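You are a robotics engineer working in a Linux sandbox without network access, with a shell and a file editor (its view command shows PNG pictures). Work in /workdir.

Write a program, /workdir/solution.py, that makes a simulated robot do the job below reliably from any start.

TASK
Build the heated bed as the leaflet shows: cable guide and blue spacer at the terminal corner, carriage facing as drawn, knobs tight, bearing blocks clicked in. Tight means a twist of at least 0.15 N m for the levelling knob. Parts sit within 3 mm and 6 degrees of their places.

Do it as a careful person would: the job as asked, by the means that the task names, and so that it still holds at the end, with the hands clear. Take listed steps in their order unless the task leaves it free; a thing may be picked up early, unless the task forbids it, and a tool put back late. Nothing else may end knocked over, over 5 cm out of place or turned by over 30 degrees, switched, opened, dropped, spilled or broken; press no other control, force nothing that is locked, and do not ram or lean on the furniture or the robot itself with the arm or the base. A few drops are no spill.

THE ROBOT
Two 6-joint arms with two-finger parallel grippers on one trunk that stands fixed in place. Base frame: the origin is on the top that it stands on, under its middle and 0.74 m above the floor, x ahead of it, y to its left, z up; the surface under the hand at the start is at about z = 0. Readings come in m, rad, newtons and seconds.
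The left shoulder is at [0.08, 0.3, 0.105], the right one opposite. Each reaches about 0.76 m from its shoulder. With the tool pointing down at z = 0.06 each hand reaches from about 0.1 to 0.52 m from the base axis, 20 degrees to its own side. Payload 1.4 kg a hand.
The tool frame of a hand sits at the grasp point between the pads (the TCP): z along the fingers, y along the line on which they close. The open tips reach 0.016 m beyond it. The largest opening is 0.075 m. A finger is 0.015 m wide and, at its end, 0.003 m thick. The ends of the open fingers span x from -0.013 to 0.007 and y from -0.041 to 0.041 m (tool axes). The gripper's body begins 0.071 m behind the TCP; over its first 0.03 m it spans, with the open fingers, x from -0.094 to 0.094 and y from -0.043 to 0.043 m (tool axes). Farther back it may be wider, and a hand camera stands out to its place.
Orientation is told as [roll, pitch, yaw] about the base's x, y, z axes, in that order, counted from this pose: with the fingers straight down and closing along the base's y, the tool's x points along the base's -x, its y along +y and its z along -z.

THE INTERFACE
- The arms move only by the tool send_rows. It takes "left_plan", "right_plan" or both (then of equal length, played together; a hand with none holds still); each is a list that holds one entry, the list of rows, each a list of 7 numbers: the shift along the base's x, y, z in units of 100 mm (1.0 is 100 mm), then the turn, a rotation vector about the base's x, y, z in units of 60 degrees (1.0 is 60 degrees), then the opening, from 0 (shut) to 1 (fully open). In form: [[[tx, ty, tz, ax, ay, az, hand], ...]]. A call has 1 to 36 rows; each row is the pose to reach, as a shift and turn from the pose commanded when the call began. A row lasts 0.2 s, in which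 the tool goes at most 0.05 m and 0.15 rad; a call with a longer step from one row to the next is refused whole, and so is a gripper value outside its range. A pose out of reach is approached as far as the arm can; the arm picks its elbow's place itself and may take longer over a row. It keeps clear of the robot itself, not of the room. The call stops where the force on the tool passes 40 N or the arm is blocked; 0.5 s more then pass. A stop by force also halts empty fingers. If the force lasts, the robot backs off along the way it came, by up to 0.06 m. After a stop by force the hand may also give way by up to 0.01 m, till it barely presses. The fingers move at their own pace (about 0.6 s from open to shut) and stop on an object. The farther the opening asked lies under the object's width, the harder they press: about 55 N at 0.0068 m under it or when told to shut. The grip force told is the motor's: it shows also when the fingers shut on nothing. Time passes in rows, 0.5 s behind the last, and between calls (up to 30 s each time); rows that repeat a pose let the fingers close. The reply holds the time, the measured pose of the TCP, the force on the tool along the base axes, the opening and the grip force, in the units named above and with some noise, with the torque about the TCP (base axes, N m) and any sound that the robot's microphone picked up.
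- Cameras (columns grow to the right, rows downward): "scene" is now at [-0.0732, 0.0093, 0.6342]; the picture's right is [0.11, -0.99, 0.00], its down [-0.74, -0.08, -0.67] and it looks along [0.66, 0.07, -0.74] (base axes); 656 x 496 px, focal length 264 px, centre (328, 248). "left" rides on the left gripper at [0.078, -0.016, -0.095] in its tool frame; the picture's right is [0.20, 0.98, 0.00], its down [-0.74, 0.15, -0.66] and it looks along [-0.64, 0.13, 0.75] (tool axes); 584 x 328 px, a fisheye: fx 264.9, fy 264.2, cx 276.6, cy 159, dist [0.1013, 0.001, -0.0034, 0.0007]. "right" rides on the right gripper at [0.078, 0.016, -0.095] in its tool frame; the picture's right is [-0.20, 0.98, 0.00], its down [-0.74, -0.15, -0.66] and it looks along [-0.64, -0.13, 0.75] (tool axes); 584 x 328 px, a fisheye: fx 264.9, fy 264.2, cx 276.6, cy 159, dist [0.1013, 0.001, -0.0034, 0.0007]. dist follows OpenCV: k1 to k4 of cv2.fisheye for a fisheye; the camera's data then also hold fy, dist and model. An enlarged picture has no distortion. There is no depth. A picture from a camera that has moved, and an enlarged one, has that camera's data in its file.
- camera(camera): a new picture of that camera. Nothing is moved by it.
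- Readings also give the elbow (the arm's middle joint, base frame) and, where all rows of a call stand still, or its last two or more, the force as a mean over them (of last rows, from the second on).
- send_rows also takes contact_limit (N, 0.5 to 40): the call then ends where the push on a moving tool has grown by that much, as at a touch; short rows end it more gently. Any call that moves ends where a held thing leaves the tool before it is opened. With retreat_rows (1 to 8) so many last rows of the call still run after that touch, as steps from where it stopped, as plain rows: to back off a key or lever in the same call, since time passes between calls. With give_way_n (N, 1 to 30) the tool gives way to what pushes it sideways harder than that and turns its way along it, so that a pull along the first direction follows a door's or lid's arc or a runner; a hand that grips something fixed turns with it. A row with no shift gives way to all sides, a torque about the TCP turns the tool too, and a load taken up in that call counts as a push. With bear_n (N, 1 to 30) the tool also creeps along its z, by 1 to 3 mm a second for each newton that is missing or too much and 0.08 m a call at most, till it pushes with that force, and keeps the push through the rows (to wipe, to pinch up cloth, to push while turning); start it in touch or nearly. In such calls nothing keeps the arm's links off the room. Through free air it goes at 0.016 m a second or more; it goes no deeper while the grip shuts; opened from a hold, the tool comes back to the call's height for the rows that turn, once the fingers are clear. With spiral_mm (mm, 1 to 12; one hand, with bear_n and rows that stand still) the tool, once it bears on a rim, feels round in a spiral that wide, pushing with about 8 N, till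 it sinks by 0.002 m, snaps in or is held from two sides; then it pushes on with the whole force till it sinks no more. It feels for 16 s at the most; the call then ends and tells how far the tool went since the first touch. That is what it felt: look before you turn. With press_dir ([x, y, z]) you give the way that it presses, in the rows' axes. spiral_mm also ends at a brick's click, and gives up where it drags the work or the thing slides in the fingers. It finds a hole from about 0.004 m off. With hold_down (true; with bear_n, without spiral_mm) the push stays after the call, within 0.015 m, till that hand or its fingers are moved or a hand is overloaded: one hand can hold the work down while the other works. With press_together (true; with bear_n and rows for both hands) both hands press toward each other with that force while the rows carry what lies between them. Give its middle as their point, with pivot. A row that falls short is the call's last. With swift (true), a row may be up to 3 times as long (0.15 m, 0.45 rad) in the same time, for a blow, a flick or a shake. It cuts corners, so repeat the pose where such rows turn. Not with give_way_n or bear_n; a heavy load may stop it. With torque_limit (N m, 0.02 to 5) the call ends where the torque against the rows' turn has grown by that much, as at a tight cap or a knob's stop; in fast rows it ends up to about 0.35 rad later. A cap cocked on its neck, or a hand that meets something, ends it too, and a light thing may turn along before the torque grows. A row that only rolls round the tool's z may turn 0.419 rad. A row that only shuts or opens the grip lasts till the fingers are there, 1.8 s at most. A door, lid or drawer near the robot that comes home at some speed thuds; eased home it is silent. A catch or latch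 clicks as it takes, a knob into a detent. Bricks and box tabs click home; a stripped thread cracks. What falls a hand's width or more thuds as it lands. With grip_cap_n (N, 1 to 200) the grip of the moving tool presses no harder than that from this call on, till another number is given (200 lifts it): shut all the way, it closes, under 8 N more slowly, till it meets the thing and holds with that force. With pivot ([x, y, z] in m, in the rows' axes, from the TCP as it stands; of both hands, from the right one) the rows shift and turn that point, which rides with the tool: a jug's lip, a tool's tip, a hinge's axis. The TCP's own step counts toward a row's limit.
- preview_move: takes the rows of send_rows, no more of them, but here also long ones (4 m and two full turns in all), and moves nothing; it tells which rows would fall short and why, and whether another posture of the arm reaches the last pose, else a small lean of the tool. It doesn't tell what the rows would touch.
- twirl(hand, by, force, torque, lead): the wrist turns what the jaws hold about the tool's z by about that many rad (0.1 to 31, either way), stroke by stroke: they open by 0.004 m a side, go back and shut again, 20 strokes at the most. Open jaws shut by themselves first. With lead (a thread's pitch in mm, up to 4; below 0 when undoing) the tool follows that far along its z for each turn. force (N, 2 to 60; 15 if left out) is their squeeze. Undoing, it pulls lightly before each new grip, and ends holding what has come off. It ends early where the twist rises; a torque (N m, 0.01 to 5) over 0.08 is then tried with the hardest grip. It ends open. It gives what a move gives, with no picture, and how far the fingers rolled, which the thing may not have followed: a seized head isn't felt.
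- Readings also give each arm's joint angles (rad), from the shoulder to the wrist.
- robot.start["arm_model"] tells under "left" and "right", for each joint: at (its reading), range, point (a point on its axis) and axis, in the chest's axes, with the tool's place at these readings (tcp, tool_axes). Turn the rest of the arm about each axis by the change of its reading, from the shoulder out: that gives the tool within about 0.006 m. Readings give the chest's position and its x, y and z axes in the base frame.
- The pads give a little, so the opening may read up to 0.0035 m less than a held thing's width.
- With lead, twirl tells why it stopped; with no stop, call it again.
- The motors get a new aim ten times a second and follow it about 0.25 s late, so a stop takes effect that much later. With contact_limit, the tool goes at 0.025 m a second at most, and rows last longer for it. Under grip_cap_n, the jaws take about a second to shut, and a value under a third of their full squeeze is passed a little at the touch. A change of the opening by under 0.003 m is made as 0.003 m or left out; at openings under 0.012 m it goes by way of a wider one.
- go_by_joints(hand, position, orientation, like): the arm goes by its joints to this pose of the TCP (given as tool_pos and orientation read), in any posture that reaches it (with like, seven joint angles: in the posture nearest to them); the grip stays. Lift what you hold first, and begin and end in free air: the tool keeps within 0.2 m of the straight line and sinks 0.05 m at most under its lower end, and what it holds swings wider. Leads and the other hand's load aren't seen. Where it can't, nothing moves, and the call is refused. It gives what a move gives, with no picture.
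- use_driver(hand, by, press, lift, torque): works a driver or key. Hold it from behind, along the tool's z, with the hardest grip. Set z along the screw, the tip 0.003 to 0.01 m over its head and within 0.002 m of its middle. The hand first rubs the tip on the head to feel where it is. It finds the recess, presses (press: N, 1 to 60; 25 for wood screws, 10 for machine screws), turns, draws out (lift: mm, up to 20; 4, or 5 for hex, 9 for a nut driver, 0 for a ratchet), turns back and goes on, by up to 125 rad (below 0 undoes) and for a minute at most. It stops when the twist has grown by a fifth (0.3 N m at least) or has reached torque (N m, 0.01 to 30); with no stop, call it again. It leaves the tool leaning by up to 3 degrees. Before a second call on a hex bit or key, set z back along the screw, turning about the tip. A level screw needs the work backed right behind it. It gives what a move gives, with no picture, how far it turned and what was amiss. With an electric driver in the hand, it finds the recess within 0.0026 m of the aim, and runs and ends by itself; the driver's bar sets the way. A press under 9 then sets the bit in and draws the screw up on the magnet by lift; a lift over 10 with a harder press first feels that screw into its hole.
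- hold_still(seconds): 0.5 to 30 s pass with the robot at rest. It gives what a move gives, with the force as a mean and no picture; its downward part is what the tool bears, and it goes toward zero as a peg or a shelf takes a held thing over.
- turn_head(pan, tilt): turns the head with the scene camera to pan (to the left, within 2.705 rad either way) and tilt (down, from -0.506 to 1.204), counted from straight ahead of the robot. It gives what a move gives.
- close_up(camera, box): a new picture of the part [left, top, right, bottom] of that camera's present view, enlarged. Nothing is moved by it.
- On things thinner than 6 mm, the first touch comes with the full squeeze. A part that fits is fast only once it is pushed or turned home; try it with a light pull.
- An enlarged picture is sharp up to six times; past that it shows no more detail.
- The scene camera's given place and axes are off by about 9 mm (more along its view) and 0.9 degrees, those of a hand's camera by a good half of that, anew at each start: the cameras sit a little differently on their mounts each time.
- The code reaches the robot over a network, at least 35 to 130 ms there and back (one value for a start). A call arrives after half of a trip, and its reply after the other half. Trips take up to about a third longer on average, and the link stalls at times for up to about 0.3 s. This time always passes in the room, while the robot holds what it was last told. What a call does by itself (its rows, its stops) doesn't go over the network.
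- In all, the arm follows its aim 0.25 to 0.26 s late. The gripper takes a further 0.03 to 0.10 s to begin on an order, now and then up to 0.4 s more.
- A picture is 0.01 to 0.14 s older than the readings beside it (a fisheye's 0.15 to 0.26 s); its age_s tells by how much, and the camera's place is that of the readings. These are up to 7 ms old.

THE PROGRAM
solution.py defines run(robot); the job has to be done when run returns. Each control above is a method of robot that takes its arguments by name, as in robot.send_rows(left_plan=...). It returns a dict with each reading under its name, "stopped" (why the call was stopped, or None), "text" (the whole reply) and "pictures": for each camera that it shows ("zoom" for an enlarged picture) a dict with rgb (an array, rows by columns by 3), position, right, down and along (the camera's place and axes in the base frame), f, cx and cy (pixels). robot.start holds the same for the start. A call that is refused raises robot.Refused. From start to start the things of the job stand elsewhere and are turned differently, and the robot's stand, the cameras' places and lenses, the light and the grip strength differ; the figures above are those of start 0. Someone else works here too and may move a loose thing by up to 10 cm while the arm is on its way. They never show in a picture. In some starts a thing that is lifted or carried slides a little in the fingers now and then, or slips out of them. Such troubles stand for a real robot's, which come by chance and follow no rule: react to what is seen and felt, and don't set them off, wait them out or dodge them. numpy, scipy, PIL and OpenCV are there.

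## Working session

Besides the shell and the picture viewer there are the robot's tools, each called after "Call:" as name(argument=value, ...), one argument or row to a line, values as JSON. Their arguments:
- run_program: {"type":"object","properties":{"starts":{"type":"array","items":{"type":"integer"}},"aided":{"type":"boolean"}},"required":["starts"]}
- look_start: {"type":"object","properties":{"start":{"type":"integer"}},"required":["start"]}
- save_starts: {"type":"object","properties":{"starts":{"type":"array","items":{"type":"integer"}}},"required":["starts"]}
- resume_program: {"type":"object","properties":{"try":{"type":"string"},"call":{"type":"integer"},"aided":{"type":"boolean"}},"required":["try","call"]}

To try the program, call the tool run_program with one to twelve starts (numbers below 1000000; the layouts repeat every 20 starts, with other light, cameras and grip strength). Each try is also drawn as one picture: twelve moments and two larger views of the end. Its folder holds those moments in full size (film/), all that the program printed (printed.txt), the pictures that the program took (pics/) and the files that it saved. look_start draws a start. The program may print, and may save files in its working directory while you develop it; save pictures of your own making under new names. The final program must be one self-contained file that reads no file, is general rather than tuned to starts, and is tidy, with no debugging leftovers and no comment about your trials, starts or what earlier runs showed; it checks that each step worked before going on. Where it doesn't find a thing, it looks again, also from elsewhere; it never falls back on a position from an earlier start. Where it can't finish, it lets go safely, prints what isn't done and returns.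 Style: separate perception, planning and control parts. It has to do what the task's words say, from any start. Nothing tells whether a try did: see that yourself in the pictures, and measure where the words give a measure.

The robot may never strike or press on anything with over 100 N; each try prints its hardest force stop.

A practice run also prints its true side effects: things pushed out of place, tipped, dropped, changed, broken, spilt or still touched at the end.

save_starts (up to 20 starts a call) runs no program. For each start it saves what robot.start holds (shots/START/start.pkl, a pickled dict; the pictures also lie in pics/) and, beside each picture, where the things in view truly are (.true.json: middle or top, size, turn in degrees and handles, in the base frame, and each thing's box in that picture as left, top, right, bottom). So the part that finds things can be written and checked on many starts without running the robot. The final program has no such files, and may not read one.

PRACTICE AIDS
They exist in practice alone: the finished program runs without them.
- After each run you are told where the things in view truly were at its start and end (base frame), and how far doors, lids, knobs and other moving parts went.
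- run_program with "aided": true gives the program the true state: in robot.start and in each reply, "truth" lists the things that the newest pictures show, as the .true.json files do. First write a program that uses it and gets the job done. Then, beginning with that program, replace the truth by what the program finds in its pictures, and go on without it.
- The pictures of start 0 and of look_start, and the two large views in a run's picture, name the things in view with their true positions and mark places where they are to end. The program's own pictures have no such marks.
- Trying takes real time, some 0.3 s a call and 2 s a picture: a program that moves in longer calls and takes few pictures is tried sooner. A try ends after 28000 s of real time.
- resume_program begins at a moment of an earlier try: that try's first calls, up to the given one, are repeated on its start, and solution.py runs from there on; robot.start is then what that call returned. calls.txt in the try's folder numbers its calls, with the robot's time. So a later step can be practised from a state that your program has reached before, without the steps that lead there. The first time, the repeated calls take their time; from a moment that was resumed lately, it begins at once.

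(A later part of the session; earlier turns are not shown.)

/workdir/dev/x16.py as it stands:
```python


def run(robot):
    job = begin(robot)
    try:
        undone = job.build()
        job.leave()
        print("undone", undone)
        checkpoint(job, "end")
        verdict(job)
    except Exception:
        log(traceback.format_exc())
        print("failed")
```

```bash
cd /workdir && cat src/70_job.py
```

```text
# ----------------------------------------------------------------------------
# Job
# ----------------------------------------------------------------------------

Load = namedtuple("Load", "part in_tool width leg")
# Views of the bed for calibrating: swing and reach beside the bed's middle, height, yaw and tilt of the tool.
CALIBRATION_VIEWS = ((0, -0.04, 0.13, 0, 15), (0.2, -0.08, 0.08, -60, 5), (0.05, -0.05, 0.075, -95, 0),
                     (0, -0.15, 0.09, -20, -8), (0, 0.02, 0.08, 15, 28), (-0.2, -0.08, 0.08, 65, 5),
                     (0.1, -0.1, 0.1, 30, 10), (-0.1, -0.02, 0.09, -30, 20))
HEAD_VIEWS = ((0, 1.0), (-0.6, 1.0), (0.6, 1.0), (0, 0.8))
# Views of the bench from a hand: swing toward the other arm, reach and tilt of the tool.
SEARCH_VIEWS = ((10, 0.4, 25), (-30, 0.21, 0), (10, 0.21, 0), (50, 0.21, 0), (-70, 0.21, 0), (45, 0.4, 25))
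WIDE_REACH = (30, 20, 12, 7, 4, 3)
KNOB_TRAVEL, THREAD_PITCH = 4.5 * MM, 0.8 * MM
SEATING_TWIST, FIRM_TWIST, CLICK_PUSH = 0.2, 0.3, 34
SAFE_HEIGHT = 60 * MM
ATTEMPTS = 12
# Where a part is tried over its place, in mm along and across the hand's heading.
ENTRY_PROBES = ((0, 0), (0, 0), (-1, 0), (1, 0), (0, -1), (0, 1), (-2, 0), (2, 0))


def around(point, radius):
    return point + radius * np.vstack([np.eye(3), -np.eye(3)])


def surroundings(shape, place, margin):
    """Points that frame a close-up of a part."""
    return around(apply(place, shape.centre), min(shape.radius + margin, 0.06))


def look_alikes(shape, place):
    """The poses that a rough sight of a part may have mistaken for this one."""
    turns = {BLOCK: range(0, 180, 30), GUIDE: (0, -20, 20, 180), KNOB: (0, 10, 20)}.get(shape, [0])
    return [place @ pose(shape.centre) @ pose(yaw=turn * DEG) @ pose(-shape.centre)
            for turn in (turns if shape.upright is shape else (0, 180))]


def at_rest(place, floor=0.0):
    """A measured pose made level on its floor, unless the part clearly lies on something else."""
    return place if lean_of(place) > 3.5 * DEG or abs(place[2, 3] - floor) > 7 * MM else levelled(place, floor)


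def seat_fault(slot, seat, place):
    """What is wrong with a part seen at a place, or None if it sits in its seat."""
    if place is None:
        return "is not seen in its place"
    error = motion_vector(invert(seat) @ place)
    if np.linalg.norm(error[:2]) > 4 * MM:
        return "sits beside its place"
    if error[2] > (KNOB_TRAVEL if slot.shape is KNOB else 0) + 3.5 * MM:
        return "sits too high"
    if lean_of(invert(seat) @ place) > 6 * DEG:
        return "sits cocked"
    if slot.shape is GUIDE and abs(error[5]) > 3 * DEG:
        return "is turned askew"
    if slot.shape is BLOCK and not slot.pressed_home:
        return "has not clicked in"
    return None


class Workplace:
    """The robot at its bench: looks at things and moves the hands through free air."""

    def __init__(self, robot):
        self.robot, self.head, self.bench = robot, Head(robot), Bench()
        self.hands = [Hand(robot, "right"), Hand(robot, "left")]
        self.planner = Planner(self.bench, [hand.arm for hand in self.hands], self.permits)

    def hand_of(self, arm):
        return next(hand for hand in self.hands if hand.arm is arm)

    def permits(self, arm, postures):
        hand = self.hand_of(arm)
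        self.clear_way(hand)
        return hand.permits(postures)

    # Moving

    def body(self, hand):
        if hand.load:
            return loaded_body(hand.arm, hand.width, hand.load.part.shape, hand.load.in_tool)
        return hand_body(hand.arm, round(max(hand.opening, hand.width), 3))

    def clear_way(self, hand=None):
        """Parks all hands but the one given."""
        for other in self.hands:
            if other is not hand and not other.parked:
                self.travel(other, self.posture(other, np.sign(other.arm.foot[1]) * 70 * DEG, 0.22, 0.15))
                other.parked = True

    def travel(self, hand, joints, **options):
        """Takes the hand to a posture on a way that clears what is known to be on the bench."""
        path = [joints]
        if self.bench.bed is not None:
            path = self.planner.route(hand.arm, hand.joints, joints, self.body(hand), hand.load and hand.load.part)
        hand.parked = False
        hand.move(path, **options)

    @staticmethod
    def bearing(hand, place):
        """The swing and the reach of a place, counted from the arm's own axis."""
        x, y = (place[:3, 3] - hand.arm.foot)[:2]
        return np.arctan2(y, x), np.hypot(x, y)

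    def posture(self, hand, swing, reach, height, yaw=0.0, tilt=10 * DEG):
        """The joint angles for a tool pose given about the arm's own axis, drawn in till it is in reach and free."""
        tools = [tool_pose(hand.arm.foot + [r * np.cos(swing), r * np.sin(swing), height], swing + yaw, tilt)
                 for r in np.arange(max(reach, 0.19), 0.165, -0.01)]
        joints, room = hand.arm.solve(tools)
        free = room > JOINT_MARGIN
        if self.bench.bed is not None:
            obstacles = self.planner.room()
            free &= [self.body(hand).clearance(tool, obstacles) > 15 * MM for tool in tools]
        if not free.any():
            raise Trouble(f"a pose is out of the {hand.side} arm's reach")
        return joints[np.argmax(free)]

    def hover(self, hand, tool, height):
        """Comes down to a pose over the tool's, as high as asked or as the arm can."""
        self.clear_way(hand)
        heights = np.arange(height + 15 * MM, 0, -5 * MM)
        joints, room = hand.arm.solve([raised(tool, h) for h in heights])
        if room.max() <= 0.02:
            raise Trouble(f"a pose is out of the {hand.side} arm's reach")
        top = np.argmax(room > min(0.04, room.max() - 0.01))
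        self.travel(hand, joints[top])
        hand.go(raised(tool, min(height, heights[top] - 8 * MM)), hold=1)

    # Seeing

    def view_from(self, hand, *posture):
        """Takes the hand to a posture; returns its wide picture from there, or None if it can't get there."""
        self.clear_way(hand)
        with suppress(Trouble):
            self.travel(hand, self.posture(hand, *posture), hold=2)
            return hand.picture()
        return None

    def fit(self, hand, shape, guess, pictures, leeway, reaches, blockers=()):
        """A shape's pose on the bench, fitted to pictures of the hand's camera."""
        to_camera = invert(hand.camera)
        blockers = hand.own_solids() + placed(blockers, to_camera)
        leeway = leeway * [1, 1, 1, 1, 1, 1 if shape.period else 0.001]
        fit = fit_pose(pictures, to_camera @ guess, shape.outline, blockers, leeway, reaches)
        log("  fit", shape.name, [shot(shape.name, p, (fit.pose, shape.outline, blockers)) for p in pictures], pstr(guess), "->", pstr(hand.camera @ fit.pose), fit.support, fit.count, np.sqrt(np.diag(fit.spread))[:3] / MM)  #dbg
        keepfit(_N[0], hand, shape, to_camera @ guess, pictures, blockers, leeway, reaches)  #dbg
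        return fit._replace(pose=hand.camera @ fit.pose)

    def best_fit(self, hand, shape, guesses, *arguments):
        return max((self.fit(hand, shape, guess, *arguments) for guess in guesses), key=lambda fit: fit.support)

    def load_solids(self, hand):
        return placed(hand.load.part.shape.solids, hand.tool @ hand.load.in_tool) if hand.load else []

    def see_bed(self, hand, wide, close):
        """The bed's pose as this hand sees it now."""
        def blockers(bed):
            return self.load_solids(hand) + self.bench.mounted_solids(bed)

        bed = self.bench.bed
        fit = self.fit(hand, BED, bed, [wide], leeway(8, 3, 1, 3), (24, 14, 8, 5, 3, 3), blockers(bed))
        bed = fit.pose
        if fit.support < 0.7 or fit.count < 40:
            own = hand.own_solids() + placed(self.load_solids(hand), invert(hand.camera))
            found = find_flat(BED, wide, hand.camera, own, leeway(8, 3, 1, 4), yaw_of(self.bench.bed))
            if found and found.support > fit.support:
                bed = hand.camera @ found.pose
            elif fit.support < 0.55 or fit.count < 40:
                raise Trouble("the heated bed is not where it was")
        bed = self.fit(hand, BED, bed, [wide, close], leeway(2, 2, 0.5, 1), (5, 3, 2), blockers(bed)).pose
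        self.bench.bed = levelled(bed)
        return bed

    def see_carriage(self, hand, wide):
        """The pose of the loose carriage in a hand's picture, or None."""
        view = wide, hand.camera, hand.own_solids()
        fit = find_flat(CARRIAGE, *view, leeway(8, 3, 1, 4)) or find_fallen_carriage(*view, self.bench.bed)
        return fit and hand.camera @ fit.pose

    def see_parts(self, hand, wide):
        """Notes the small loose parts that a hand's picture shows, and returns them."""
        blockers = hand.own_solids() + placed(self.load_solids(hand), invert(hand.camera))
        shown = self.bench.update(wide, hand.camera, blockers)
        log("  parts", shot("parts", wide), [(p.shape.name[:2], pstr(p.pose)) for p in shown])  #dbg
        return shown

    def find_bed(self):
        """Finds the bed with the scene camera; the first sight of it also sets that camera right."""
        self.clear_way()
        known = self.bench.bed
        for pan, tilt in HEAD_VIEWS:
            self.head.turn(pan, tilt)
            wide = self.head.wide()
            camera = self.head.camera(wide)
            rough = find_flat(BED, wide, camera, [], leeway(10, 15, 1.2, 4), None if known is None else yaw_of(known))
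            if rough:
                close = self.head.zoom(wide, wide.pixels(rough.pose[:3, 3]), 2.6 * wide.size[1] / wide.f)
                riders = self.bench.mounted_solids(rough.pose)
                fit = fit_pose([close], rough.pose, BED.outline, riders, leeway(5, 10, 1, 1), (8, 5, 3, 2))
                log("bed", shot("scene", close, (fit.pose, BED.outline, riders)), pstr(camera @ fit.pose), fit.support)  #dbg
                self.bench.bed = levelled(camera @ fit.pose)
                if known is None:
                    self.head.error = invert(wide.read_pose) @ self.bench.bed @ invert(fit.pose)
                return wide
        raise Trouble("the heated bed is not to be seen")

    def survey(self, wide):
        """Notes the leaflet and the loose parts that the scene camera shows."""
        camera = self.head.camera(wide)
        bed = placed(BED.rough[:1], invert(camera) @ self.bench.bed)
        surfaces = surface_map(wide, camera, bed)
        if self.bench.leaflet is None:
            self.bench.leaflet = find_leaflet(surfaces)
        if self.bench.missing(CARRIAGE):
            place, share = match_plan(surfaces, carriage_plan, 0.19, np.arange(0, 90, 5) * DEG)
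            if share < 0.55:
                close = self.head.zoom(wide, wide.pixels(bed[0].centre), 2.2)
                fit = find_fallen_carriage(close, camera, [], self.bench.bed)
                log("  fallen", shot("fallen", close, *[(fit.pose, CARRIAGE.outline, [])] if fit else []), share, fit and (pstr(camera @ fit.pose), fit.support))  #dbg
                place = fit and at_rest(camera @ fit.pose)
            if place is not None:
                self.bench.loose.append(Part(CARRIAGE, place))
        pixels = np.argwhere(np.max([shape.colour(wide.rgb) for shape in SMALL_SHAPES], axis=0) > 0.3)
        if not self.bench.mounted:
            pixels = pixels[wide.cover(bed)[tuple(pixels.T)] == 0]
        pixels = pixels[self.bench.in_sight(camera[:3, 3], wide.ground_point(camera, pixels[:, ::-1], 0.01)), ::-1]
        for _ in range(8):
            if len(pixels) < 4:
                break
            first = pixels[np.argmin(pixels.sum(1))]
            group = pixels[(abs(pixels - first) < wide.size / 4.5).all(1)]
            middle = (group.min(0) + group.max(0)) / 2
            close = self.head.zoom(wide, middle, 2.8)
            shown = self.bench.update(close, camera, [])  #dbg
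            log("  tile", shot("tile", close), [(p.shape.name[:2], pstr(p.pose)) for p in shown])  #dbg
            #fin self.bench.update(close, camera, [])
            pixels = pixels[(abs(pixels - middle) > wide.size / 6.5).any(1)]

    def search(self):
        """Looks over the bench from one place after another, till all parts are found."""
        for pan, tilt in HEAD_VIEWS[:3]:
            if self.bench.complete():
                return
            self.clear_way()
            self.head.turn(pan, tilt)
            self.survey(self.head.wide())
        for hand, (swing, reach, tilt) in product(self.hands, SEARCH_VIEWS):
            if self.bench.complete():
                return
            wide = self.view_from(hand, -np.sign(hand.arm.foot[1]) * swing * DEG, reach, 0.15, 0, tilt * DEG)
            if wide:
                self.see_parts(hand, wide)
                place = self.see_carriage(hand, wide) if self.bench.missing(CARRIAGE) else None
                if place is not None:
                    self.bench.loose.append(Part(CARRIAGE, at_rest(place)))

    def calibrate(self, hand):
        """Learns how the arm and its camera differ from their readings, from views of the bed."""
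        bed, views = self.bench.bed, []
        swing, reach = self.bearing(hand, bed)
        for aside, farther, height, yaw, tilt in CALIBRATION_VIEWS:
            wide = self.view_from(hand, swing + aside, min(reach, 0.46) + farther, height, yaw * DEG, tilt * DEG)
            fit = wide and self.fit(hand, BED, bed, [wide], leeway(20, 20, 3.5, 3.5), (50, 35, 20, 10, 6, 4, 3, 2))
            if fit and fit.support > 0.75 and fit.count > 100:
                views.append((hand.joints, bed @ invert(fit.pose) @ hand.camera))
                misfits = hand.arm.calibrate(views)
                log("  misfits", misfits, hand.arm.errors[:6] / DEG, hand.arm.errors[6:9] / MM, hand.arm.errors[12:15] / MM)  #dbg
                if (misfits < 4).sum() >= 6:
                    return
        if len(views) < 4:
            raise Trouble(f"the {hand.side} hand's camera does not make out the bed")

    def prepare(self):
        """Finds the things and calibrates both arms."""
        self.survey(self.find_bed())
        log("leaflet", self.bench.leaflet is not None and pstr(self.bench.leaflet), self.bench.complete())  #dbg
        for hand in reversed(self.hands):
            self.calibrate(hand)


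class Job(Workplace):
    """The steps of the leaflet.  stance is the one being tried, which is blamed if there is trouble."""

    def __init__(self, robot):
        super().__init__(robot)
        self.stance, self.upset = None, False

    # Taking

    def measure(self, hand, part, place, wide):
        """The shape in which a part lies near a place before the hand's camera, and its fit."""
        def fit_near(shape, near):
            fit = self.best_fit(hand, shape, look_alikes(shape, near), pictures, leeway(4, 2, 0.3, 12), *others)
            if fit.support < 0.85:
                leaning = self.best_fit(hand, shape, [fit.pose, near], pictures, leeway(5, 6, 6, 12), *others)
< truncated lines 298-398 >
...nce.place @ invert(hand.load.in_tool), 12 * MM)
        with suppress(Trouble):
            self.see_load(hand)
        hand.lower(raised(stance.place @ invert(hand.load.in_tool), -3 * MM), 3 * MM, 4.0)
        place, shape = hand.tool @ hand.load.in_tool, part.shape
        if lean_of(stance.place) > 45 * DEG:
            place, shape = place @ shape.rest, shape.upright
        self.bench.loose.append(Part(shape, levelled(place)))
        self.let_go(hand, apply(hand.tool @ hand.load.in_tool, part.shape.corners)[:, 2].max() + 5 * MM)

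    # Mounting

    def sight(self, hand, slot, twin):
        """Measures the held part and the bed; returns the tool's pose for the part seated as its twin."""
        held = apply(hand.tool @ hand.load.in_tool, slot.shape.hull.corners)
        seat = apply(self.bench.bed, slot.seat[:3, 3])
        wide = hand.picture()
        if slot.shape is CARRIAGE:
            close = hand.picture(around(seat + 0.02 * UP, 0.06))
            self.see_load(hand, [wide, close])
        else:
            close = hand.picture(np.vstack([held, around(seat, 0.025)]))
            self.see_load(hand, [close])
        return self.see_bed(hand, wide, close) @ twin @ invert(hand.load.in_tool)

    def is_threaded(self, hand, slot, seat):
        """Whether the held part has gone onto its stud, rather than slid or tipped in the fingers on top of it."""
        if not GRIPS[slot.shape].yields:
            return True
        self.see_load(hand)
        error = motion_vector(invert(seat) @ hand.tool @ hand.load.in_tool)
        log("  threaded", (error - np.r_[0, 0, slot.entry, 0, 0, 0]) / np.repeat([MM, DEG], 3))  #dbg
        return error[2] < slot.entry - 1.6 * MM and np.linalg.norm(error[3:5]) < 7 * DEG

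    def engage(self, hand, slot, twin):
        """Lowers the held part till it has entered its slot; returns the tool's pose for the part seated."""
        goal = self.bench.bed @ twin @ invert(hand.load.in_tool)
        for _ in range(2):
            self.hover(hand, goal, slot.entry + ENTRY_GAP)
            goal = self.sight(hand, slot, twin)
            if ground_gap(goal, hand.tool) < 15 * MM:
                break
        for aside in ENTRY_PROBES:
            hand.go(raised(goal, slot.entry + 4 * MM), hold=1)
            goal = self.sight(hand, slot, twin)
            seat = goal @ hand.load.in_tool
            points = apply(hand.load.in_tool, STUDS if slot.shape is CARRIAGE else np.zeros(3))
            aim = pose(apply(pose(yaw=tool_yaw(goal)), np.r_[aside, 0] * MM)) @ goal
            hand.centre(raised(aim, slot.entry + 2.5 * MM), 0.45 * MM, 6, points, 1.5 * MM)
            log("  centred", ((apply(aim, points) - apply(hand.tool, points)) / MM).ravel())  #dbg
            sunk = hand.lower(raised(aim, slot.entry - (2.6 if slot.shape is BLOCK else 3.2) * MM), 2 * MM)
            if sunk and self.is_threaded(hand, slot, seat):
                return goal
            log("  STALL", ((apply(aim, points) - apply(hand.tool, points)) / MM).ravel())  #dbg
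            hand.rise(ENTRY_GAP)
        raise Trouble(f"the {slot.name} does not go on")

    def push_home(self, hand, slot, twin, goal):
        """Takes a part that has entered its slot down to its seat and lets go."""
        if slot.shape is BLOCK:
            slot.pressed_home = hand.press(goal, CLICK_PUSH)
            log("  pressed", slot.pressed_home, difference(goal, hand.tool) / np.repeat([MM, DEG], 3))  #dbg
            if not slot.pressed_home and hand.tool[2, 3] - self.sight(hand, slot, twin)[2, 3] > slot.entry - MM:
                raise Trouble(f"the {slot.name} does not go into its pocket")
        else:
            seat = goal @ hand.load.in_tool
            hand.lower(raised(goal, KNOB_TRAVEL if slot.shape is KNOB else -MM), 6 * MM, play=MM)
            log("  down", difference(goal, hand.tool) / np.repeat([MM, DEG], 3))  #dbg
            if hand.tool[2, 3] - goal[2, 3] > 4 * MM and not self.is_threaded(hand, slot, seat):
                raise Trouble(f"the {slot.name} jams on its stud")
        self.bench.mounted.add(slot)
        self.let_go(hand, slot.entry + 10 * MM)

    def see_seat(self, hand, slot):
        """The poses of a slot's seat and of its part as the hand sees them; the latter is None if it isn't there."""
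        shape, wide = slot.shape, hand.picture()
        close = hand.picture(surroundings(shape, self.bench.bed @ slot.seat, 15 * MM))
        bed = self.see_bed(hand, wide, close)
        seat, pictures = bed @ slot.seat, [wide, close] if shape is CARRIAGE else [close]
        blockers = placed(BED.studs + BED.raised[1:], bed) + self.bench.mounted_solids(bed, slot)
        likely = [pose(KNOB_TRAVEL / 2 * UP, turn * DEG) for turn in (0, 10, 20)] if shape is KNOB else [np.eye(4)]
        fit = self.best_fit(hand, shape, seat @ likely, pictures, leeway(1, 2, 1, 8), WIDE_REACH[1:], blockers)
        if fit.support < 0.6:
            turns = {GUIDE: (0, -25, 25), KNOB: (0, 15)}.get(shape, [0])
            others = [pose(share * slot.entry * UP, turn * DEG) for share in (0.1, 0.55, 1) for turn in turns]
            other = self.best_fit(hand, shape, seat @ others, pictures, leeway(3, 4, 3, 12), WIDE_REACH, blockers)
            fit = likelier(fit, other)
        log("  seat", slot.name, motion_vector(invert(seat) @ fit.pose) / np.repeat([MM, DEG], 3), fit.support)  #dbg
        return seat, fit.pose if fit.support > 0.45 else None

    def check_seat(self, hand, slot):
        fault = seat_fault(slot, *self.see_seat(hand, slot))
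        if fault:
            raise Trouble(f"the {slot.name} {fault}")

    def mend(self, slot):
        """Looks again at a slot that should be filled and sets its part right; returns False if it is empty."""
        self.stance = stance = self.planner.best_stance(self.planner.mountings(slot))
        hand, twin = self.hand_of(stance.hold.arm), invert(self.bench.bed) @ stance.place
        hand.opening = grip_width(slot.shape, stance.hold) + LEAVING_GAP + 2 * MM
        self.hover(hand, stance.tool, slot.entry + 1.5 * ENTRY_GAP)
        seat, place = self.see_seat(hand, slot)
        if place is None or not seat_fault(slot, seat, place):
            return place is not None
        turn = invert(slot.seat) @ twin
        self.grasp(hand, Leg(Part(slot.shape, place), stance._replace(place=place @ turn), stance, slot))
        goal, height = seat @ turn @ invert(hand.load.in_tool), place[2, 3] - seat[2, 3]
        if height < slot.entry - 2 * MM and ground_gap(place, seat) < 4 * MM and lean_of(place) < 6 * DEG:
            hand.centre(goal, 0.6 * MM, 5, apply(hand.load.in_tool, slot.shape.hull.corners))
        else:
            self.bench.mounted.remove(slot)
            hand.rise(slot.entry + ENTRY_GAP - height)
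            goal = self.engage(hand, slot, twin)
        self.push_home(hand, slot, twin, goal)
        self.check_seat(hand, slot)
        return True

    def fill(self, slot):
        """Fetches a part and mounts it, by way of other spots on the table if need be."""
        if slot in self.bench.mounted:
            if self.mend(slot):
                return
            self.bench.mounted.remove(slot)
        for _ in range(6):
            self.search()
            if not self.bench.parts(slot.shape):
                # It may be in its slot after all, so the next attempt looks there first.
                self.bench.mounted.add(slot)
                raise Trouble(f"no {slot.shape.name} is to be seen")
            hand, leg = self.approach(slot)
            self.grasp(hand, leg)
            self.bench.loose.remove(leg.part)
            hand.rise(18 * MM)
            checkpoint(self, "held " + slot.name)  #dbg
            if leg.slot:
                self.stance, twin = leg.leave, invert(self.bench.bed) @ leg.leave.place
                self.push_home(hand, slot, twin, self.engage(hand, slot, twin))
                return self.check_seat(hand, slot)
            self.put_down(hand, leg.leave)
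        raise Trouble(f"no hand gets the {slot.name} to its place")

    # Screwing

    def see_knob(self, hand, place):
        """The middle of the underside of a knob that sits on its stud near this place."""
        guesses = [pose(place, turn * DEG) for turn in (0, 10, 20)]
        close = hand.picture(surroundings(KNOB, guesses[0], 11 * MM))
        fit = self.best_fit(hand, KNOB, guesses, [close], leeway(3, 2, 0.5, 12), WIDE_REACH)
        if fit.support < 0.5:
            raise Trouble("the knob is not seen on its stud")
        return fit.pose[:3, 3]

    def stroke(self, hand, tools, drift):
        """Grips a knob and turns it through the tool poses, ending shifted by drift; returns whether it got tight."""
        hand.grip(0, grip_cap_n=200)
        tools = tools.copy()
        tools[:, :3, 3] += np.linspace(hand.tool[:3, 3] - tools[0, :3, 3], drift, len(tools))
        postures, twists = hand.arm.postures(tools), []
        if hand.follow(postures[2::2], pace=2, swift=True, torque_limit=SEATING_TWIST):
            for posture in postures[np.argmin(abs(postures[:, 5] - hand.joints[5])) + 1:]:
                hand.send(hand.line(hand.aim, posture + hand.sag, 1.0))
                twists.append(hand.twist)
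                if hand.twist > 2 * FIRM_TWIST or len(twists) > 2 and min(twists[-3:]) > FIRM_TWIST:
                    hand.relax()
                    return True
        return False

    def tighten(self, slot):
        """Screws a knob down, stroke by stroke, till it is tight on the carriage."""
        place = apply(self.bench.bed, slot.seat[:3, 3]) + KNOB_TRAVEL / 2 * UP
        sweep = self.planner.sweep(slot, place)
        hand = self.hand_of(sweep.hold.arm)
        log("sweep", hand.side, len(sweep.tools), sweep.hold.tilt / DEG, sweep.merit)  #dbg
        self.stance = Stance(sweep.merit, sweep.hold, pose(place), pose(place) @ sweep.tools[0])
        hand.opening = SWEEP_OPENING
        self.hover(hand, self.stance.tool, 20 * MM)
        place = home = self.see_knob(hand, place)
        hand.centre(pose(place) @ sweep.tools[0], 2 * MM, 3)
        advance = THREAD_PITCH * len(sweep.tools) * SWEEP_STEP / (2 * np.pi)
        for _ in range(int(2.5 * KNOB_TRAVEL / advance)):
            tools = pose(place) @ sweep.tools
            hand.centre(tools[0], 2 * MM, 6, slack=2 * MM)
            log("stroke", _, place / MM, difference(tools[0], hand.tool) / np.repeat([MM, DEG], 3), truth_knob())  #dbg
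            tight = self.stroke(hand, tools, np.r_[(home - place)[:2], -advance])
            hand.grip(SWEEP_OPENING)
            if tight:
                hand.rise(25 * MM)
                seat, knob = self.see_seat(hand, slot)
                if knob is None or knob[2, 3] - seat[2, 3] > 0.55 * KNOB_TRAVEL:
                    raise Trouble(f"the {slot.name} has stuck before it is down")
                return
            back = hand.arm.postures(tools[::3])
            reached = np.argmin(abs(back[:, 5] - hand.joints[5]))
            hand.move(back[max(reached - 1, 0)::-1], hold=1, pace=3, swift=True)
            place = self.see_knob(hand, place)
        raise Trouble(f"the {slot.name} does not get tight")

    # The whole

    def install(self, slot):
        self.fill(slot)
        if slot.shape is KNOB:
            self.tighten(slot)

    def recover(self):
        """Empties the hands, lifts them and looks at what lies before them."""
        for hand in [hand for hand in self.hands if not hand.parked]:
            hand.relax()
            slot = hand.load and hand.load.leg.slot
            if slot in self.bench.mounted or not hand.holds():
                if slot:
                    self.bench.mounted.add(slot)
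                hand.grip(max(hand.width + LEAVING_GAP, hand.opening))
                hand.load = None
            if hand.tips[2] < SAFE_HEIGHT:
                hand.rise(SAFE_HEIGHT - hand.tips[2])
            if hand.load:
                self.put_down(hand, self.planner.spot_for(hand.load.part, hand.load.leg.take))
            if self.bench.bed is not None:
                self.see_parts(hand, hand.picture())

    def persist(self, action, *arguments, attempts=ATTEMPTS):
        """Tries an action several times, with a recovery after each trouble; returns whether it worked."""
        for attempt in range(attempts):
            try:
                self.stance = None
                if self.upset:
                    self.recover()
                    self.upset = False
                if attempt % 4 == 3:
                    self.survey(self.find_bed())
                action(*arguments)
                return True
            except (Trouble, self.robot.Refused, ValueError) as trouble:
                print(f"trouble: {trouble}")
                log("TROUBLE", action.__name__, trouble, "" if isinstance(trouble, Trouble) else traceback.format_exc())  #dbg
                checkpoint(self, "trouble %d" % _N[1])  #dbg
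                self.upset = True
                self.planner.failed += [self.stance] * bool(self.stance)
        return False

    def build(self):
        """Goes through the leaflet's steps; returns the names of the parts that are not built in."""
        steps = self.bench.steps
        undone = [slot for step in steps for slot in step]
        if getattr(self, "resumed", 0): undone = [slot for slot in undone if slot.name not in _DONE]  #dbg
        if getattr(self, "resumed", 0) or self.persist(self.prepare, attempts=3):  #dbg
        #fin if self.persist(self.prepare, attempts=3):
            checkpoint(self, "prepared")  #dbg
            for step in steps:
                if step[0].shape is CARRIAGE:
                    # The guide turns freely till it is clamped, and the fingers have worked beside it.
                    self.persist(self.mend, steps[0][0], attempts=3)
                for slot in sorted(step, key=lambda slot: -(self.bench.bed @ slot.seat)[1, 3]):
                    if slot not in undone: continue  #dbg
                    if not self.persist(self.install, slot):
                        return [slot.name for slot in undone]
                    undone.remove(slot)
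                    _DONE.append(slot.name)  #dbg
                    checkpoint(self, slot.name)  #dbg
            undone = [slot for slot in steps[-1] if not self.persist(self.fill, slot)]
        return [slot.name for slot in undone]

    def leave(self):
        """Parks both hands; what one can't put away is set down right below it."""
        if self.persist(self.clear_way, attempts=3):
            return
        for hand in self.hands:
            with suppress(Trouble):
                if hand.load:
                    hand.lower(raised(hand.tool, -hand.tips[2]), 5 * MM)
                    self.let_go(hand, SAFE_HEIGHT)


def run(robot):
    job = Job(robot)
    undone = job.build()
    job.leave()
    print("not done: " + ", ".join(undone) if undone else "the heated bed is built")
```

```bash
cd /workdir && sed -n 290,402p src/70_job.py
```

```text
    # Taking

    def measure(self, hand, part, place, wide):
        """The shape in which a part lies near a place before the hand's camera, and its fit."""
        def fit_near(shape, near):
            fit = self.best_fit(hand, shape, look_alikes(shape, near), pictures, leeway(4, 2, 0.3, 12), *others)
            if fit.support < 0.85:
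                leaning = self.best_fit(hand, shape, [fit.pose, near], pictures, leeway(5, 6, 6, 12), *others)
                fit = likelier(fit, leaning)
            return shape, fit

        close = hand.picture(surroundings(part.shape, place, 6 * MM))
        pictures, reaches = ([wide, close], (5, 3, 3)) if part.shape is CARRIAGE else ([close], WIDE_REACH)
        others = reaches, self.bench.beside(part.shape, place, part)
        choices = [fit_near(part.shape, place)]
        if choices[0][1].support < 0.85:
            for shape in [shape for kind in SMALL_KINDS if part.shape in kind for shape in kind]:
                sightings = find_small_parts(close, hand.camera, hand.own_solids(), lambda *_: place[2, 3], [[shape]])
                choices += [fit_near(shape, sighting.pose) for sighting in sightings]
        return max(choices, key=lambda choice: choice[1].support + 0.08 * (choice[0] in SMALL_SHAPES))

    def examine(self, hand, part):
        """Measures a part that lies before the hand's camera; returns by how much it seems higher than it is."""
        wide = hand.picture()
        if part.shape is CARRIAGE:
            place = self.see_carriage(hand, wide)
        else:
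            self.see_parts(hand, wide)
            place = part.pose if part in self.bench.loose else None
        if place is not None:
            part.shape, fit = self.measure(hand, part, place, wide)
            if fit.support > 0.6:
                part.pose = at_rest(fit.pose, part.pose[2, 3])
                return fit.pose[2, 3] - part.pose[2, 3]
        self.bench.loose = [other for other in self.bench.loose if other is not part]
        raise Trouble(f"the {part.shape.name} is not seen where it was")

    def inspect(self, part):
        """Measures a part from close above, since it may not lie as it seemed to; returns the part."""
        for hand in sorted(self.hands, key=lambda hand: self.bearing(hand, part.pose)[1]):
            if self.view_from(hand, *self.bearing(hand, part.pose), 0.08, 0, 10 * DEG):
                self.examine(hand, part)
                break
        return part

    def approach(self, slot):
        """Brings a hand over a part for the slot; returns the hand and the leg as that hand sees it."""
        parts = self.bench.parts(slot.shape)
        for _ in range(5):
            leg = self.planner.leg(parts, slot) or self.planner.leg([self.inspect(part) for part in parts], slot)
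            if not leg:
                raise Trouble(f"no hand can take the {slot.shape.name} where it lies and bring it to its place")
            hand, parts, shape, self.stance = self.hand_of(leg.take.hold.arm), [leg.part], leg.part.shape, leg.take
            log("leg", slot.name, hand.side, leg.take.hold.yaw, leg.take.hold.tilt / DEG, pstr(leg.part.pose), "relay" if not leg.slot else "", pstr(leg.leave.place), leg.take.merit, leg.leave.merit)  #dbg
            hand.opening = grip_width(shape, leg.take.hold) + TAKING_GAP
            self.hover(hand, leg.take.tool, LOOK_HEIGHT)
            height = self.examine(hand, leg.part)
            leg = leg.part.shape is shape and self.planner.amended(leg)
            if leg and ground_gap(leg.take.tool, hand.tool) < 0.02 and angle_between(leg.take.tool, hand.tool) < 0.3:
                return hand, leg._replace(take=leg.take._replace(place=raised(leg.take.place, height)))
        raise Trouble(f"no settled way to take the {slot.shape.name}")

    def grasp(self, hand, leg):
        """Comes down on the leg's part and closes the fingers on it."""
        shape, place, grip = leg.part.shape, leg.take.place, GRIPS[leg.part.shape]
        goal = place @ grasp_offset(shape, leg.take.hold)
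        hand.go(raised(goal, shape.height - grip.point[2] * MM + 6 * MM))
        hand.centre(goal, 2 * MM, 3)
        if not hand.lower(raised(goal, MM), 8 * MM):
            raise Trouble(f"the fingers met something on their way to the {shape.name}")
        hand.centre(goal, MM, 3, slack=1.5 * MM)
        close = hand.picture(surroundings(shape, place, 5 * MM))
        fit = self.fit(hand, shape, place, [close], leeway(2, 1.5, 0.3, 3), (20, 10, 5, 3),
                       self.bench.beside(shape, place, leg.slot if leg.slot in self.bench.mounted else leg.part))
        if fit.support < 0.5 or ground_gap(fit.pose, place) > 4 * MM:
            raise Trouble(f"the {shape.name} has moved")
        hand.grip(0, grip_cap_n=grip.squeeze)
        narrowest = min([*grip.widths.values(), *grip.spare.values()]) * MM
        if not narrowest - 5 * MM < hand.width < grip_width(shape, leg.take.hold) + 3 * MM:
            raise Trouble(f"the fingers did not close on the {shape.name}")
        in_tool = invert(hand.tool) @ fit.pose
        in_tool[1, 3] -= apply(in_tool, np.array(grip.point) * MM)[1]
        hand.load = Load(leg.part, in_tool, hand.width, leg)

    def see_load(self, hand, pictures=None):
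        """Measures how the part lies in the fingers, in which it may have slid."""
        shape, guess = hand.load.part.shape, hand.tool @ hand.load.in_tool
        pictures = pictures or [hand.picture(surroundings(shape, guess, 5 * MM))]
        blockers = self.bench.beside(shape, guess, hand.load.leg.slot)
        fit = self.fit(hand, shape, guess, pictures, leeway(1, 0.7, 0.7, 4), (12, 6, 4, 3), blockers)
        if fit.support < 0.7:
            guesses = [raised(guess, height * MM) for height in (0, -4, 3)]
            slid = self.best_fit(hand, shape, guesses, pictures, leeway(3, 3, 5, 5), WIDE_REACH, blockers)
            fit = likelier(fit, slid)
        if fit.support < 0.4:
            raise Trouble(f"the {shape.name} is not seen in the fingers")
        log("  in tool", pstr(hand.load.in_tool), "->", pstr(invert(hand.tool) @ fit.pose), motion_vector(invert(guess) @ fit.pose) / np.repeat([MM, DEG], 3))  #dbg
        hand.load = hand.load._replace(in_tool=invert(hand.tool) @ fit.pose)

    def let_go(self, hand, height):
        hand.relax()
        hand.grip(grip_width(hand.load.part.shape, hand.load.leg.take.hold) + LEAVING_GAP)
        hand.load = None
        hand.rise(height)

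    def put_down(self, hand, stance):
        """Stands the held part on the table."""
        part, self.stance = hand.load.part, stance
        self.hover(hand, stance.place @ invert(hand.load.in_tool), 12 * MM)
        with suppress(Trouble):
            self.see_load(hand)
        hand.lower(raised(stance.place @ invert(hand.load.in_tool), -3 * MM), 3 * MM, 4.0)
        place, shape = hand.tool @ hand.load.in_tool, part.shape
```

```bash
cd /workdir && cp -r src src_055 && python3 dev/build.py dev/x16.py && wc -l solution.py
```

```text
2544 lines
2544 solution.py
```

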